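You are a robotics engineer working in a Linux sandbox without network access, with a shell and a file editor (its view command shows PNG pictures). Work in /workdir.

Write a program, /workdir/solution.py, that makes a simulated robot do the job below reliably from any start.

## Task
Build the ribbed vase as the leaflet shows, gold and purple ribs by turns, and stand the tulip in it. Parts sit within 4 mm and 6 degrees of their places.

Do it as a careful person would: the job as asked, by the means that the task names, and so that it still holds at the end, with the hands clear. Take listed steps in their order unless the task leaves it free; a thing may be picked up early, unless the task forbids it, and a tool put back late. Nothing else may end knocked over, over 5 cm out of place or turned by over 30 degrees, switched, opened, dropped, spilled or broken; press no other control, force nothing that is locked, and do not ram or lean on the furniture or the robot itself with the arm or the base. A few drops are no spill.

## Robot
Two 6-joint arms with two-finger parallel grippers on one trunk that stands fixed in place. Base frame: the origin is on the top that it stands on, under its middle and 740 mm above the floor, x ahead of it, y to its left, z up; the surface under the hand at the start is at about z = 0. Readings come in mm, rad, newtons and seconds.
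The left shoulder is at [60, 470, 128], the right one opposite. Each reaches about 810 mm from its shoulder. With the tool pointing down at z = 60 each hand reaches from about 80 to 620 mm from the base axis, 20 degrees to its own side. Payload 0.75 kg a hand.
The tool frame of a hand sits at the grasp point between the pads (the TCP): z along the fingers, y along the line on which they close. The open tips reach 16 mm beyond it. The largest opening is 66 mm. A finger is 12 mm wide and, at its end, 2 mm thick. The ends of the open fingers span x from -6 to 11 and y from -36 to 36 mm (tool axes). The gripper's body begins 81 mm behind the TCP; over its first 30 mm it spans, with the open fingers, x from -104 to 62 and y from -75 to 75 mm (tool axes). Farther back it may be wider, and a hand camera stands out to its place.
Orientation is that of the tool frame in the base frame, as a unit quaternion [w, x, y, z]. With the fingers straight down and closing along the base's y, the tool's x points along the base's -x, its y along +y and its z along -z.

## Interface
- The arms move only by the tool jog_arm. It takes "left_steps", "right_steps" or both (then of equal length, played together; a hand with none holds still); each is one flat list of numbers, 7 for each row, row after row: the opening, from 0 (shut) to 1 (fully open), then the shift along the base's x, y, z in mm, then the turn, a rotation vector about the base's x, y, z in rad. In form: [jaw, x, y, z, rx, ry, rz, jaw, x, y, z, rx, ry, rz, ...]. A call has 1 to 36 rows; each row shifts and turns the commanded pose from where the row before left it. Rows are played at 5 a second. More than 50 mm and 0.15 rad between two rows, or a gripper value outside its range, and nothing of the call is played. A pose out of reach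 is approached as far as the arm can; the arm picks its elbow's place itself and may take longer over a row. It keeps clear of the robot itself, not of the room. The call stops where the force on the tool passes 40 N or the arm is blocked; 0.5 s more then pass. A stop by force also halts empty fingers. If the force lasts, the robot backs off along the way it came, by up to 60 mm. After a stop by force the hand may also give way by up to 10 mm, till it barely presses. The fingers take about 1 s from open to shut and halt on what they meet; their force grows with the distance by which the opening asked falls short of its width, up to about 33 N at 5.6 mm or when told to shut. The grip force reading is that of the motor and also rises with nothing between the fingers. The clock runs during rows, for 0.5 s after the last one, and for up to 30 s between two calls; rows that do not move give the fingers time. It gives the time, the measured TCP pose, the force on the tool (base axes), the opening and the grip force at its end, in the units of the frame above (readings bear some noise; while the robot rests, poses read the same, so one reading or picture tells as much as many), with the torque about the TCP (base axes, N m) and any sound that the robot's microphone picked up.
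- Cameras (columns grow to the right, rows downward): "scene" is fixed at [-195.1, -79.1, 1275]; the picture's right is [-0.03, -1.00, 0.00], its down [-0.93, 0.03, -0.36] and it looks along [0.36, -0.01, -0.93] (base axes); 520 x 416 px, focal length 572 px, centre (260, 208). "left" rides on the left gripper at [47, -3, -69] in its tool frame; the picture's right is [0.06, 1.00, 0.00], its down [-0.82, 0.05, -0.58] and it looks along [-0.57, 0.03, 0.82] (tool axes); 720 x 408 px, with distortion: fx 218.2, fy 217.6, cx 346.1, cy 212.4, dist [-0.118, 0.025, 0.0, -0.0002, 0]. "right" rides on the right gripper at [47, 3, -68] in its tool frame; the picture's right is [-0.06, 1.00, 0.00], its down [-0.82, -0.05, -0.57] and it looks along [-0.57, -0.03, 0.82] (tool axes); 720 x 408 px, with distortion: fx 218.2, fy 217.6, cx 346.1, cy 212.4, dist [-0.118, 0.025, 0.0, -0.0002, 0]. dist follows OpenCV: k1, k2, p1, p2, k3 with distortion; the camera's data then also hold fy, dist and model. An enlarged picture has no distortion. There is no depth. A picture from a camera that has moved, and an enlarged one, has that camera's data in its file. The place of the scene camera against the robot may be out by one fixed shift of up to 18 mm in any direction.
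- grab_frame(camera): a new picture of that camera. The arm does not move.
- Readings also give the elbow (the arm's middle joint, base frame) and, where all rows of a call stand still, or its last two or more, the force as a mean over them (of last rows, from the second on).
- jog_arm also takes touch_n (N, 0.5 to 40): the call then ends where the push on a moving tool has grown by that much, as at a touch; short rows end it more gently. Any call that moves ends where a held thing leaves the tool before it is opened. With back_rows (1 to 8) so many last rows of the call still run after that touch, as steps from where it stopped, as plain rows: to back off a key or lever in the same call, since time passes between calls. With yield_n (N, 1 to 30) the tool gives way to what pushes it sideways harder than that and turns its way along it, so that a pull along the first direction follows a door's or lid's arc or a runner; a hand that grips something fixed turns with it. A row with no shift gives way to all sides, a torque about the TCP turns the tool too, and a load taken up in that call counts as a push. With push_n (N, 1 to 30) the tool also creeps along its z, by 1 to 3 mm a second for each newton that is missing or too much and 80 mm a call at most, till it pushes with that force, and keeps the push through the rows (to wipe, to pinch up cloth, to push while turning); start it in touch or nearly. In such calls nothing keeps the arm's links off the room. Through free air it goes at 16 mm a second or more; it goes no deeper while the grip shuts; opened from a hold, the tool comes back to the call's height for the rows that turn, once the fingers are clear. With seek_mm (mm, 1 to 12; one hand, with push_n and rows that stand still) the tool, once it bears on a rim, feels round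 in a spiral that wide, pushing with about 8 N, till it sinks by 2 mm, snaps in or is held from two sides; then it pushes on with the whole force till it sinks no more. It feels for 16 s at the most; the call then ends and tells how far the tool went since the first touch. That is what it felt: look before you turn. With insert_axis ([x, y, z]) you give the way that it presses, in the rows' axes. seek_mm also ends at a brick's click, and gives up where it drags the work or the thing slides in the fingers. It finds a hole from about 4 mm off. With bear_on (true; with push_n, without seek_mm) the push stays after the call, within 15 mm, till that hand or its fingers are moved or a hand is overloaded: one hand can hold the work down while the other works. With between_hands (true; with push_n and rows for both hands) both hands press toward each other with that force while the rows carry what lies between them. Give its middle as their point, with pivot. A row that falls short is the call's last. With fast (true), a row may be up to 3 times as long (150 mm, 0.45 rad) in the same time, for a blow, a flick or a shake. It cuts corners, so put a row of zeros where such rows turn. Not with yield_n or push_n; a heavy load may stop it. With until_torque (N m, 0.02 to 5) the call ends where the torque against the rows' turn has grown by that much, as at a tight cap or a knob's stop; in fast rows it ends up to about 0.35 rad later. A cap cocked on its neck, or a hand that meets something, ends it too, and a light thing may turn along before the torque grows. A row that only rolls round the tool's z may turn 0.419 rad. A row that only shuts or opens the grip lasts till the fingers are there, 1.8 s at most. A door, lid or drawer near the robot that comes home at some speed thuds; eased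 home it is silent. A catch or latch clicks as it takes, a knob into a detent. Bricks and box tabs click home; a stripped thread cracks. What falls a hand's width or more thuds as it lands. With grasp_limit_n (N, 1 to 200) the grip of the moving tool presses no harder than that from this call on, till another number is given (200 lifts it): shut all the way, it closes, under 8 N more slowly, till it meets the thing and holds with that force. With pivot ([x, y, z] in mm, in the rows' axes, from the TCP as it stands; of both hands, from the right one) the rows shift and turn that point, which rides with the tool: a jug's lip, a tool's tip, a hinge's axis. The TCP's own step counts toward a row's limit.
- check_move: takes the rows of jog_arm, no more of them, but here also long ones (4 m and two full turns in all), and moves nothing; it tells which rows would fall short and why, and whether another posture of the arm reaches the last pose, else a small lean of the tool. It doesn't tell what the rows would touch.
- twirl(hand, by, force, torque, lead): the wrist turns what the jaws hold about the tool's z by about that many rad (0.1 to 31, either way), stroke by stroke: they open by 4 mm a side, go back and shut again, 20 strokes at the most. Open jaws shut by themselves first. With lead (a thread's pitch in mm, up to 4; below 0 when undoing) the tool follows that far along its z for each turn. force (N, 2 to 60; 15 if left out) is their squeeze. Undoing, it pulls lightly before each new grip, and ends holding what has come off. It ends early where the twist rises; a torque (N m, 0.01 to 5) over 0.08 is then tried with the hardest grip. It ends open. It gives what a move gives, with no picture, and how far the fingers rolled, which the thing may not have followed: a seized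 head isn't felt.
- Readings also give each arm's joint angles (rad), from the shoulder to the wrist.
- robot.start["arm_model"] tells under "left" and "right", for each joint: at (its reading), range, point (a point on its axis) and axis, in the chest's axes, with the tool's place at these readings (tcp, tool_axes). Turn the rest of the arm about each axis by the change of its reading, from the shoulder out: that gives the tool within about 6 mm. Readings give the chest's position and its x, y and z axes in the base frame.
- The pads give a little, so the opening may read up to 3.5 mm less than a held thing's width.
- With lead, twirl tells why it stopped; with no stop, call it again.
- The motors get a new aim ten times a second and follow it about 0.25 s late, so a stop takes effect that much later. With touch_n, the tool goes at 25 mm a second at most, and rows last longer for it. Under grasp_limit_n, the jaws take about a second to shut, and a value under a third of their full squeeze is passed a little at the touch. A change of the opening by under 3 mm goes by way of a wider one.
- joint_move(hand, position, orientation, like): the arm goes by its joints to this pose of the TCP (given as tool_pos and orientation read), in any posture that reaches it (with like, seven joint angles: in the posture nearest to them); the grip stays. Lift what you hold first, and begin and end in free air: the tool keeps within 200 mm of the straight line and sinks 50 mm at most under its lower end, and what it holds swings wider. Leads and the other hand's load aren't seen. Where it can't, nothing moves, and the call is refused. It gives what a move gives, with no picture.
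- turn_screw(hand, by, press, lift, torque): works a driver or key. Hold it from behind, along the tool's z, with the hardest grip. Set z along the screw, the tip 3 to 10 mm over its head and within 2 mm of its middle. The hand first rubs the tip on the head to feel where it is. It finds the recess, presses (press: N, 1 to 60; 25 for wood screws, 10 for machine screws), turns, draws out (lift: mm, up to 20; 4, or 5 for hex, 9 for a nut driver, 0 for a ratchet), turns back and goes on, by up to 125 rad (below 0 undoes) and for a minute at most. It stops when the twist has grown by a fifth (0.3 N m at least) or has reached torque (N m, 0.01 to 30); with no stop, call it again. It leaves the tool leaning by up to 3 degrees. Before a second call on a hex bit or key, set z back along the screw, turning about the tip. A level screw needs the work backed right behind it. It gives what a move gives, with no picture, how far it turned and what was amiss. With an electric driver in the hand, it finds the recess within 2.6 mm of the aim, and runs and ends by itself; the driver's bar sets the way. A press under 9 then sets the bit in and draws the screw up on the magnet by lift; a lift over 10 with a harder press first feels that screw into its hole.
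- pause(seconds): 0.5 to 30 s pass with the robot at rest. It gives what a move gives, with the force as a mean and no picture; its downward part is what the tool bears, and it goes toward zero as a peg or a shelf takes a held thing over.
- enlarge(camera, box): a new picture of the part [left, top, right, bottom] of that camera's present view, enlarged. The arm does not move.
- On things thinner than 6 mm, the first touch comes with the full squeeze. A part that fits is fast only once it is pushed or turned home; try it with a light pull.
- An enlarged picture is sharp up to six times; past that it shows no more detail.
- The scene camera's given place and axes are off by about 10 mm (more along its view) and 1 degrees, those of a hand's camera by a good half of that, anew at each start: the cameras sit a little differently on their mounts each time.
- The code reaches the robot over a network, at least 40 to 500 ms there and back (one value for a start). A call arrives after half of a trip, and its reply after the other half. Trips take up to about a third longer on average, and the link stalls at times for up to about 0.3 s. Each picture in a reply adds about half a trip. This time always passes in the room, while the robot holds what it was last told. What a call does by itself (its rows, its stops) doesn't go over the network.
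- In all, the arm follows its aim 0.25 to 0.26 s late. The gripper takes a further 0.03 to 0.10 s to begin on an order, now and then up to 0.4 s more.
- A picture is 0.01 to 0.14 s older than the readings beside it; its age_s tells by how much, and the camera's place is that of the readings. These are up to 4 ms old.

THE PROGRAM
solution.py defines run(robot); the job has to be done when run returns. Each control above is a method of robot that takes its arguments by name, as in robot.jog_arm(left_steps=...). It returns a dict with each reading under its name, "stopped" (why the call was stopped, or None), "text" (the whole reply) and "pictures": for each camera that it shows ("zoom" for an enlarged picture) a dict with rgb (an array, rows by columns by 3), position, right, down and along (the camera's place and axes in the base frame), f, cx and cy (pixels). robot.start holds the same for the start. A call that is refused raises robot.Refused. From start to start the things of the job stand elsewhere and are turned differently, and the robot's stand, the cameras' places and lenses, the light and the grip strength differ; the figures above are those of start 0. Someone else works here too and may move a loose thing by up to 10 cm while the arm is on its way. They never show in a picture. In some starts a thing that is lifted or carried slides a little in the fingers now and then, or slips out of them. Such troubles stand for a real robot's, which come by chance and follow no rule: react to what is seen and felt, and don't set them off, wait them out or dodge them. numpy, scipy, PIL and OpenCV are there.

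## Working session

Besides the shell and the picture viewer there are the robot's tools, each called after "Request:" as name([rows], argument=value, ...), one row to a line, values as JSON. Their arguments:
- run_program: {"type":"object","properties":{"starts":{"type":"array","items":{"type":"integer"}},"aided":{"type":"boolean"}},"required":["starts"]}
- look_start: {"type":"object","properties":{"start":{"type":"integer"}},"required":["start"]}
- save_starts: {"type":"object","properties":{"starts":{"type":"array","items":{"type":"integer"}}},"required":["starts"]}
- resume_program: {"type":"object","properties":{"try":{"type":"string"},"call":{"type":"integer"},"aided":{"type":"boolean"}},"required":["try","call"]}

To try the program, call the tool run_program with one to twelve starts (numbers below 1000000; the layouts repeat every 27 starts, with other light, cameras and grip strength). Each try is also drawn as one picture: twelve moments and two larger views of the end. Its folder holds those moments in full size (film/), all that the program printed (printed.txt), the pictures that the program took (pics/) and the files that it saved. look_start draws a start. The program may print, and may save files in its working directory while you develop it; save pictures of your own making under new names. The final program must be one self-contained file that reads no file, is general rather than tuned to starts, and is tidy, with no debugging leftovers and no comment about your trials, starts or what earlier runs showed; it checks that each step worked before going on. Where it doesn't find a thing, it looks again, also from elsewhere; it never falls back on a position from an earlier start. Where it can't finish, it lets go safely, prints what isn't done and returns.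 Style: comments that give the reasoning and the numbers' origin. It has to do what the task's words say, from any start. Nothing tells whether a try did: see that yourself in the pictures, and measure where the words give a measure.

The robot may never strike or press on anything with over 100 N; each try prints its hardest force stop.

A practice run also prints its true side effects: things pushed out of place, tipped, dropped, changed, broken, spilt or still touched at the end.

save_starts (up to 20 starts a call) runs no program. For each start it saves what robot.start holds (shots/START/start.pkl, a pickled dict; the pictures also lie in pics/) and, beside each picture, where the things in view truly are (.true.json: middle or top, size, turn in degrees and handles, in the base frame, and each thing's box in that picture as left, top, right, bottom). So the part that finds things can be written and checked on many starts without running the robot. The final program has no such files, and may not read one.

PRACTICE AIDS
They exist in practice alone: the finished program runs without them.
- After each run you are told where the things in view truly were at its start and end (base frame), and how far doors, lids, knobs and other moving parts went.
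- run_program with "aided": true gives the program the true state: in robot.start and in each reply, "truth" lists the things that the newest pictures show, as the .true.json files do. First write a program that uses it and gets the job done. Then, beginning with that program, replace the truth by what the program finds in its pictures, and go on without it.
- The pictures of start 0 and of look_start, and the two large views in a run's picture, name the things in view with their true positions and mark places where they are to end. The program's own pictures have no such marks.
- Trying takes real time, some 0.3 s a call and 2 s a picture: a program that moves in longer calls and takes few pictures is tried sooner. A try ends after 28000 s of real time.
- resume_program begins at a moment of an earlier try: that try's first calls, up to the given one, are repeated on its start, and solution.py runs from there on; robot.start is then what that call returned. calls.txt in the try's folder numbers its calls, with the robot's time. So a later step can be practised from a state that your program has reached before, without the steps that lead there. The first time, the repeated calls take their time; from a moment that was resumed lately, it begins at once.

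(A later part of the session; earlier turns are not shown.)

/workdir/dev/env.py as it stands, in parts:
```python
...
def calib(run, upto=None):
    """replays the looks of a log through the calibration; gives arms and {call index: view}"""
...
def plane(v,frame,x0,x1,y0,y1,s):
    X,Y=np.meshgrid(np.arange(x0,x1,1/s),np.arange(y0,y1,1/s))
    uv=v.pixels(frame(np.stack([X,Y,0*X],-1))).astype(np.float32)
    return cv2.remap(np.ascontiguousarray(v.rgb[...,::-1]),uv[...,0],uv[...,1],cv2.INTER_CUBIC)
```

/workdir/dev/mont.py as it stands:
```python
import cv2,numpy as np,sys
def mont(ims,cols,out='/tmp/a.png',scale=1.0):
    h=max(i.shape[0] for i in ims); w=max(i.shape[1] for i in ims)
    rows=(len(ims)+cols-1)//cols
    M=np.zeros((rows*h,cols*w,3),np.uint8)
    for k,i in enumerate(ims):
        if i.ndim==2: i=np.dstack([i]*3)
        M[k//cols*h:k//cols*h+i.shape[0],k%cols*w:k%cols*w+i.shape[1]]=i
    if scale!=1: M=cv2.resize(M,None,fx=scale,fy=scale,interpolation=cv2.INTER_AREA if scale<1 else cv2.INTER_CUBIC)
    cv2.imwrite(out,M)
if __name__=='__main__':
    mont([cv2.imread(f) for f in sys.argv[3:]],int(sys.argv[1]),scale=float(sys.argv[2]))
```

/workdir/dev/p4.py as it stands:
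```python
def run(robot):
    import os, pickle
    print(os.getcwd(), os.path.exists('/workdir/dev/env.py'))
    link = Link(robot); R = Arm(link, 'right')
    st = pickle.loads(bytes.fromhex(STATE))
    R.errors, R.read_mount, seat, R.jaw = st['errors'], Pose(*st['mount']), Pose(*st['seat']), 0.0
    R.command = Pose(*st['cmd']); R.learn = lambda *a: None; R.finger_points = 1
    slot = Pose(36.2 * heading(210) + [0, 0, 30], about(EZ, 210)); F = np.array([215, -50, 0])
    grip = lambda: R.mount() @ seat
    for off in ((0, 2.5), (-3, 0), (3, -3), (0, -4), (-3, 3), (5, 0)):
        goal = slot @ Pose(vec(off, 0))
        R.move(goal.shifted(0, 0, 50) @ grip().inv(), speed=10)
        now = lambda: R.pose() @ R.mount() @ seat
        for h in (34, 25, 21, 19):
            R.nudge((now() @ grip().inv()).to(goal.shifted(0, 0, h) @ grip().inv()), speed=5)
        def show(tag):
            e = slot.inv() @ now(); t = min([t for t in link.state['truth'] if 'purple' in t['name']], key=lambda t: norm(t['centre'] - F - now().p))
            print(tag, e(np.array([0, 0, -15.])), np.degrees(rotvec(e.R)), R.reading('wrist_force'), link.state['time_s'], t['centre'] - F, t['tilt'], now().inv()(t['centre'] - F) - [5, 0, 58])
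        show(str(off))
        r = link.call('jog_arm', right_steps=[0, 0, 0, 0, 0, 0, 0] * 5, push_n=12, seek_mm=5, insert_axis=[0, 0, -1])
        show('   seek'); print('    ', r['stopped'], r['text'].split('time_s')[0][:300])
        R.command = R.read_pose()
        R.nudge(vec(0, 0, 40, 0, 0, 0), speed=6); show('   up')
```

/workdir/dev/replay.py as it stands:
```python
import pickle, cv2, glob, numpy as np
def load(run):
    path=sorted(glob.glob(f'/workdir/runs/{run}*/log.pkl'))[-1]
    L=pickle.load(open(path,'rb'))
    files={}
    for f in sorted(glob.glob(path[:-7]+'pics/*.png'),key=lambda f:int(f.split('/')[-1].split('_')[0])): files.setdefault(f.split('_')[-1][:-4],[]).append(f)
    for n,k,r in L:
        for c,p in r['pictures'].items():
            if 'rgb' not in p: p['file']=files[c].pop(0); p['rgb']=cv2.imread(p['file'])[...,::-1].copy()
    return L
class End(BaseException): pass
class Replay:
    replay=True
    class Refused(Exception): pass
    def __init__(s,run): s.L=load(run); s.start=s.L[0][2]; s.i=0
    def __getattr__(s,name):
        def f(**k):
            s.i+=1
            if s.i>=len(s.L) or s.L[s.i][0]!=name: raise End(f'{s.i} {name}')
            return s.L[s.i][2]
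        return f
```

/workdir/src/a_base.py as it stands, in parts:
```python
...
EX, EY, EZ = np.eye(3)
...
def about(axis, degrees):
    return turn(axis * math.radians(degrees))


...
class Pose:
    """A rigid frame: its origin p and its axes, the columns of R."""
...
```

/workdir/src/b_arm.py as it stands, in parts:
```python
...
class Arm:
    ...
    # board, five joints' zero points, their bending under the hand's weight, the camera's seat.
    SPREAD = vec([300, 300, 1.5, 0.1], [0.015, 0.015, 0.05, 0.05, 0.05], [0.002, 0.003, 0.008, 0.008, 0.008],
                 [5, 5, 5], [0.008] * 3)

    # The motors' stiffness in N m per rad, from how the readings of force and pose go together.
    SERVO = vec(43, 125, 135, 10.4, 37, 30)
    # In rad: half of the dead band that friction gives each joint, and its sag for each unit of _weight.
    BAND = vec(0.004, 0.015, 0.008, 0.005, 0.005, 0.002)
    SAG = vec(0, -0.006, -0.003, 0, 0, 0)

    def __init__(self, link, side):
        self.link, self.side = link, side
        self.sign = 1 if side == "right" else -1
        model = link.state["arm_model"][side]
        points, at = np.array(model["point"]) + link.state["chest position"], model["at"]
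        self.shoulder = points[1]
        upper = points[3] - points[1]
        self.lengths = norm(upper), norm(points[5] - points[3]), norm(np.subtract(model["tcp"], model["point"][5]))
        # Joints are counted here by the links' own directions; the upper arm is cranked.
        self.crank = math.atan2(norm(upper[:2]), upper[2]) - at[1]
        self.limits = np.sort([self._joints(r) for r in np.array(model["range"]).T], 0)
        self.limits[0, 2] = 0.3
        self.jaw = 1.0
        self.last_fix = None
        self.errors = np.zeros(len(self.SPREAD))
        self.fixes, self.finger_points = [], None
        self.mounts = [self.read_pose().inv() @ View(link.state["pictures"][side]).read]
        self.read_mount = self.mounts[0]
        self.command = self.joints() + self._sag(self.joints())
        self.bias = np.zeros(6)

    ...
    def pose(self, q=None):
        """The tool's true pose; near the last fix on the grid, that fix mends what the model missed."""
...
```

```bash
cd /workdir; cat > /tmp/g.py <<'EOF'
import pickle,numpy as np,glob,sys
np.set_printoptions(precision=0,suppress=True,linewidth=200)
D=pickle.load(open('runs/017_start11/D.pkl','rb'))
for q,p,e,b in D[27:]: print(len(p),'want',' '.join('%5.0f'%x for x in (p[-1]-q)*1e3),' over',' '.join('%4.0f'%x for x in (e-p[-1])*1e3),' bias',' '.join('%4.0f'%x for x in b*1e3))
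EOF
python3 /tmp/g.py
```

```text
21 want    -2   175  -261    82   -69 -1763  over    9    2  -15  -20   20    7  bias    9    0  -12  -17   17    5
5 want   -34   -23    84    22   -70   -30  over    6   14  -11  -18   13    3  bias    5   -1   -8  -12   12    2
2 want    -6   -16    26    18   -27    -3  over    4    9   -6  -14    9    3  bias    3   -5   -3   -8    8    0
1 want    -4   -10    21    14   -23    -2  over    1   -2    5   -7   -1    0  bias    1   -9   -0   -3    4   -1
1 want    -1     2    -5     7     1    -0  over   -1   -2   -2   -1    3   -2  bias    0   -8   -3   -0    4   -1
1 want     1     2     2     1    -3     2  over   -0   -2   -2   -3    2   -1  bias    0   -7   -2    0    3   -0
1 want     0     2     2     3    -2     1  over    0   -2   -1   -3    1   -1  bias    1   -6   -1    1    2    0
4 want    -0     1    23     3   -22     2  over    2   -0   -3   -3    1    1  bias    0   -5   -0    3    2    1
5 want    -2     7   -73     3    69    -3  over    0   -3   -1    3    2    1  bias   -0   -5    1    4    1    0
13 want  -185  -281   347   102    26   742  over   -4    3    7    8   -4   -5  bias   -1   -4    1    3    0   -0
4 want   -29    -9    41    -9   -34   -31  over   -7    4    4    6   -3   -6  bias    1   -5   -2   -1    2    2
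1 want     7    -4    10    -6   -10     5  over   -0    2    4    1   -5    1  bias    4   -7   -3   -3    4    4
1 want     0    -2     9    -1    -8    -1  over    0    3   -4    1    2    1  bias    4   -8   -5   -4    6    4
1 want    -0    -3     4    -1    -2    -1  over    0    1    2    1   -2    2  bias    4   -9   -3   -4    5    3
1 want    -0    -1    -2    -1     2    -2  over   -0    1    0    1    2    1  bias    4   -9   -4   -4    6    3
1 want     0    -1    -0    -1    -2    -1  over    1    1   -1   -0    2   -1  bias    4  -10   -4   -5    5    2
3 want    -1    -1    20     0   -22    -0  over   -2    1   -1    1    5   -4  bias    4  -10   -4   -5    4    3
5 want     2    -0   -66    -1    62     9  over    2   -0    2   -2   -4    0  bias    4  -11   -4   -5    2    5
10 want   167   229  -310   -75    50  -410  over    6   -8   -1   -6    1    5  bias    4  -11   -5   -4    3    4
5 want   -33    -7    62     6   -47   -32  over   -1    3    1   -2   -4   -1  bias    1   -7   -4   -2    3    2
1 want     1    -4    14     2    -9     1  over    2    5   -4    0    4    1  bias    2   -8   -5   -1    5    3
1 want    -2    -5    19    -0   -17    -1  over    1    0    2   -0   -1    3  bias    0  -10   -3   -1    3    2
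1 want    -1    -0    -2     0     1    -3  over    0    1   -2    0    5    3  bias    0  -11   -3   -1    4    1
1 want    -0    -1     2    -0    -5    -3  over    0   -1   -1   -0    3    2  bias   -0  -11   -2   -1    1   -0
1 want    -0     1     1     0    -3    -2  over   -0   -0    1    1   -4    2  bias   -0  -11   -2   -1    0   -1
3 want     0    -0    20    -1   -16    -2  over    2   -0   -0   -5    1    0  bias   -0  -11   -3   -1    2   -2
5 want    -2     5   -72     5    68    -0  over   -0   -5   -3    0    2   -2  bias   -1  -11   -2    1    2   -2
22 want    24   113  -169    15    47  1867  over   -7  -21   21   17  -24   -6  bias   -1   -8   -1    1    1   -1
5 want   -19     3    45   -17   -24   -19  over   -7   -4   25   11  -29   -5  bias    2   -4   -5   -4    5    2
1 want     7     2    -9   -11    14     5  over   -2   -2    8    4  -14   -1  bias    5   -2  -10   -8   10    4
1 want     2     1     7    -4     0     1  over   -1   -2   11    3  -13   -0  bias    6   -1  -14  -10   14    4
1 want     1     2   -11    -3    13     0  over    1   -1   -1   -1   -4   -2  bias    7   -0  -18  -12   19    5
1 want    -1     1     1     1     4     2  over   -1   -2    9    7   -4   -2  bias    7    0  -18  -11   21    5
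1 want     1     2    -9    -7     4     2  over    0   -1    1   -0   -3   -1  bias    7    1  -21  -14   23    6
4 want    -0    -0    21     0   -18     0  over    0   -0    4    0   -2    1  bias    7    2  -22  -14   24    7
6 want    -0     8   -82    -0    73    -0  over   -0   -7   -5    0    3   -1  bias    7    2  -24  -14   25    6
```

```bash
cd /workdir; sed -i 's/SAG = vec(0, -0.006, -0.003, 0, 0, 0)/SAG = vec(0, -0.005, -0.003, 0, 0, 0)/; s/^        self.command = self.joints() + self._sag(self.joints())/        # At the start the arm has sunk to about three quarters of its sag.\n        self.command = self.joints() + 0.75 * self._sag(self.joints())/' src/b_arm.py; grep -n "0.75 \*" src/b_arm.py
python3 dev/mont.py 3 0.62 runs/010_start2/pics/054_left.png runs/010_start2/pics/055_zoom.png runs/010_start2/pics/056_zoom.png runs/011_start2/pics/043_zoom.png runs/011_start2/pics/091_zoom.png runs/011_start2/pics/138_zoom.png runs/011_start2/pics/142_zoom.png runs/011_start2/pics/149_zoom.png runs/011_start2/pics/156_zoom.png; python3 -c "
import cv2,glob
for f in sorted(glob.glob('runs/01[01]_start2/pics/*zoom.png')): print(cv2.imread(f).shape,end='')"
```

```text
69:        self.command = self.joints() + 0.75 * self._sag(self.joints())
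(411, 720, 3)(411, 720, 3)(411, 720, 3)(411, 720, 3)(411, 720, 3)(411, 720, 3)(411, 720, 3)(411, 720, 3)(411, 720, 3)(411, 720, 3)(411, 720, 3)(411, 720, 3)(411, 720, 3)(411, 720, 3)
```

View /tmp/a.png

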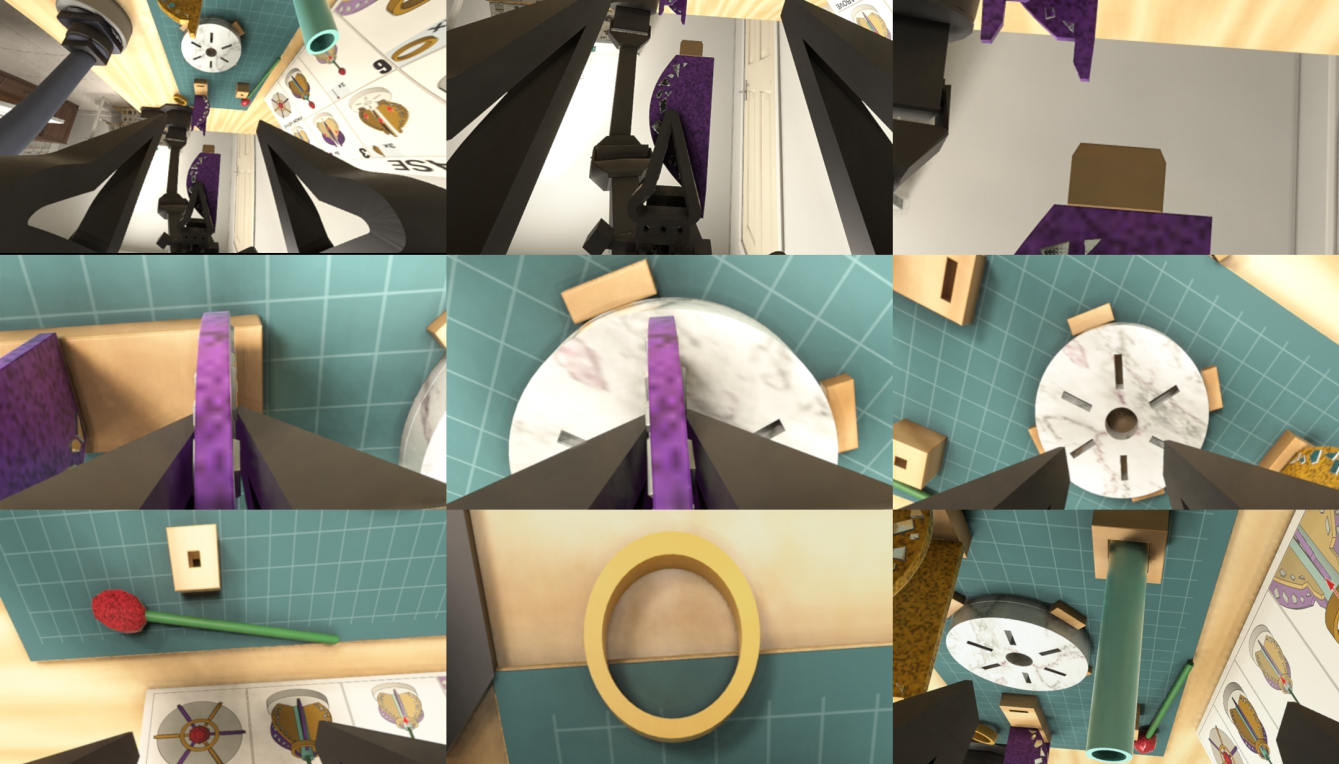

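```bash
cd /workdir; cat > /tmp/h.py <<'EOF'
exec(open('/workdir/dev/env.py').read())
L,A,V=calib('011')
print({i:(v.side,v.zoom,v.fixed,v.pose.p.round()) for i,v in V.items() if i>135})
def grid(im,x0,y0,s,step=10):
    im=im.copy()
    for x in range(int(np.ceil(x0/step))*step,int(x0+im.shape[1]/s),step):
        cv2.line(im,(int((x-x0)*s),0),(int((x-x0)*s),8),(0,0,255),1)
        if x%(2*step)==0: cv2.putText(im,str(x),(int((x-x0)*s)-10,20),0,0.4,(0,0,255),1)
    for y in range(int(np.ceil(y0/step))*step,int(y0+im.shape[0]/s),step):
        cv2.line(im,(0,int((y-y0)*s)),(8,int((y-y0)*s)),(0,0,255),1)
        if y%(2*step)==0: cv2.putText(im,str(y),(10,int((y-y0)*s)+4),0,0.4,(0,0,255),1)
    return im
ks=[i for i in V if i>135]; z=[i for i in ks if V[i].zoom]
ims=[grid(plane(V[z[0]],Pose((0,0,22)),-90,90,-90,90,2.5),-90,-90,2.5),
 grid(plane(V[z[1]],Pose((0,0,43)),50,140,-185,-95,5),50,-185,5),
 grid(plane(V[z[2]],Pose((0,0,43)),50,140,-185,-95,5),50,-185,5),
 grid(plane(V[z[-1]],Pose((0,0,43)),55,145,105,195,5),55,105,5),
 grid(plane(V[z[-1]],Pose((0,172,0),about(EX,90)),55,145,-20,70,5),55,-20,5)]
L,A,V=calib('010')
print({i:(v.side,v.zoom,v.fixed,v.pose.p.round()) for i,v in V.items() if i>45})
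mont(ims,3)
EOF
python3 /tmp/h.py
```

```text
{}Traceback (most recent call last):
  File "/tmp/h.py", line 14, in <module>
    ims=[grid(plane(V[z[0]],Pose((0,0,22)),-90,90,-90,90,2.5),-90,-90,2.5),
                      ~^^^
IndexError: list index out of range
```

View /tmp/a.png

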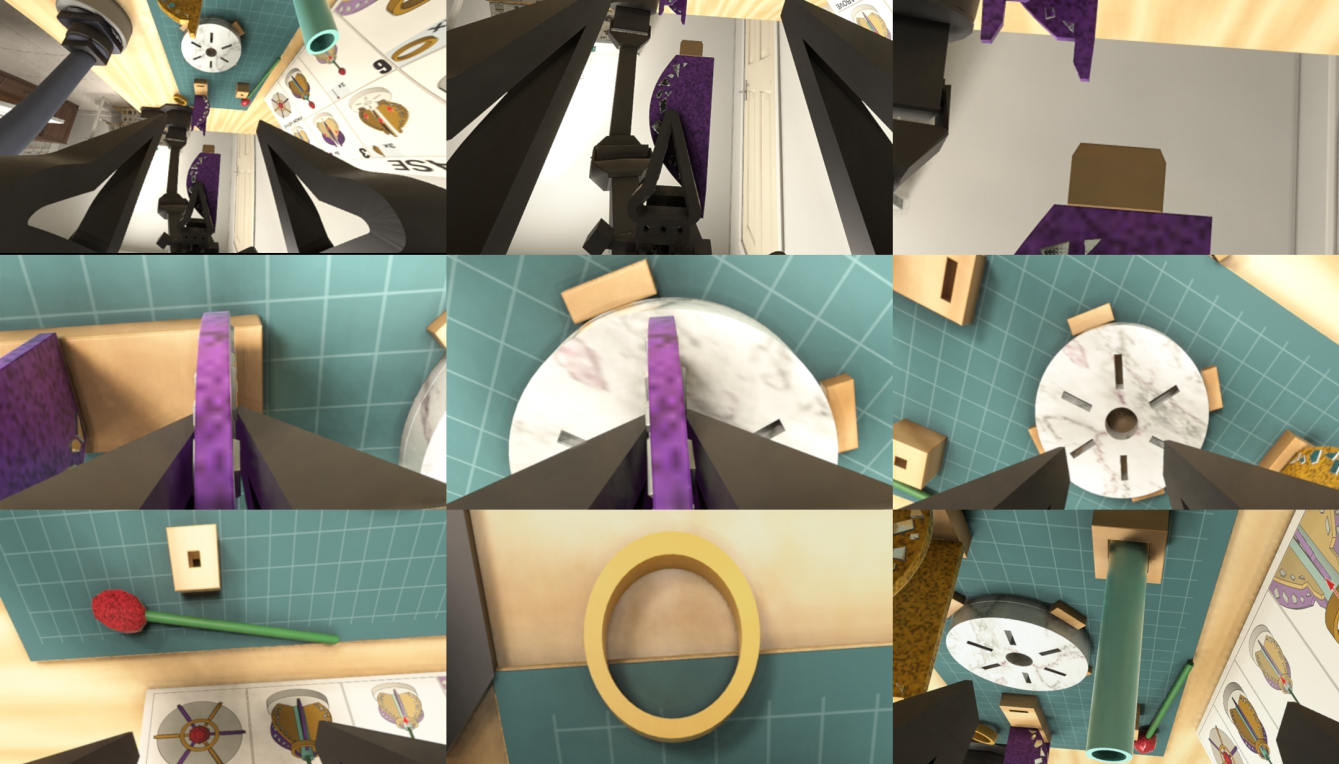

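```bash
cd /workdir; sed -i 's/if i>135/if i>100/g; s/if i>45/if i>35/' /tmp/h.py; sed -i 's/^ks=.*/z=[i for i in V if V[i].zoom][-6:]/' /tmp/h.py; python3 /tmp/h.py
```

```text
{102: ('right', False, True, array([-75., -42., 194.])), 114: ('right', False, True, array([-76., -35., 278.])), 115: ('right', True, True, array([-78., -35., 278.])), 118: ('right', False, True, array([ 129., -121.,  287.])), 119: ('right', True, True, array([ 130., -121.,  287.])), 121: ('right', False, True, array([ 144., -139.,  287.])), 122: ('right', True, True, array([ 144., -138.,  287.])), 124: ('right', False, True, array([-131., -255.,  288.])), 125: ('right', True, True, array([-131., -255.,  287.])), 127: ('right', False, True, array([-122., -276.,  288.])), 128: ('right', True, False, array([-122., -275.,  288.])), 130: ('left', False, True, array([112., 365., 237.])), 131: ('left', True, True, array([112., 365., 237.]))}
{37: ('right', False, True, array([ -85., -137.,  196.])), 39: ('right', False, True, array([ -84., -133.,  340.])), 40: ('right', True, True, array([ -86., -133.,  341.])), 42: ('right', False, True, array([-44., -20., 374.])), 44: ('left', False, True, array([ 13., 224., 273.])), 45: ('left', True, False, array([ 13., 224., 273.])), 46: ('left', True, False, array([ 13., 224., 273.])), 48: ('right', False, True, array([-25., -58., 375.])), 50: ('left', False, True, array([ 12., 224., 272.])), 51: ('left', True, False, array([ 12., 224., 272.])), 52: ('left', True, False, array([ 12., 224., 272.])), 55: ('right', False, True, array([-89.,   2., 205.])), 57: ('right', False, True, array([-84.,  22., 204.]))}
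```

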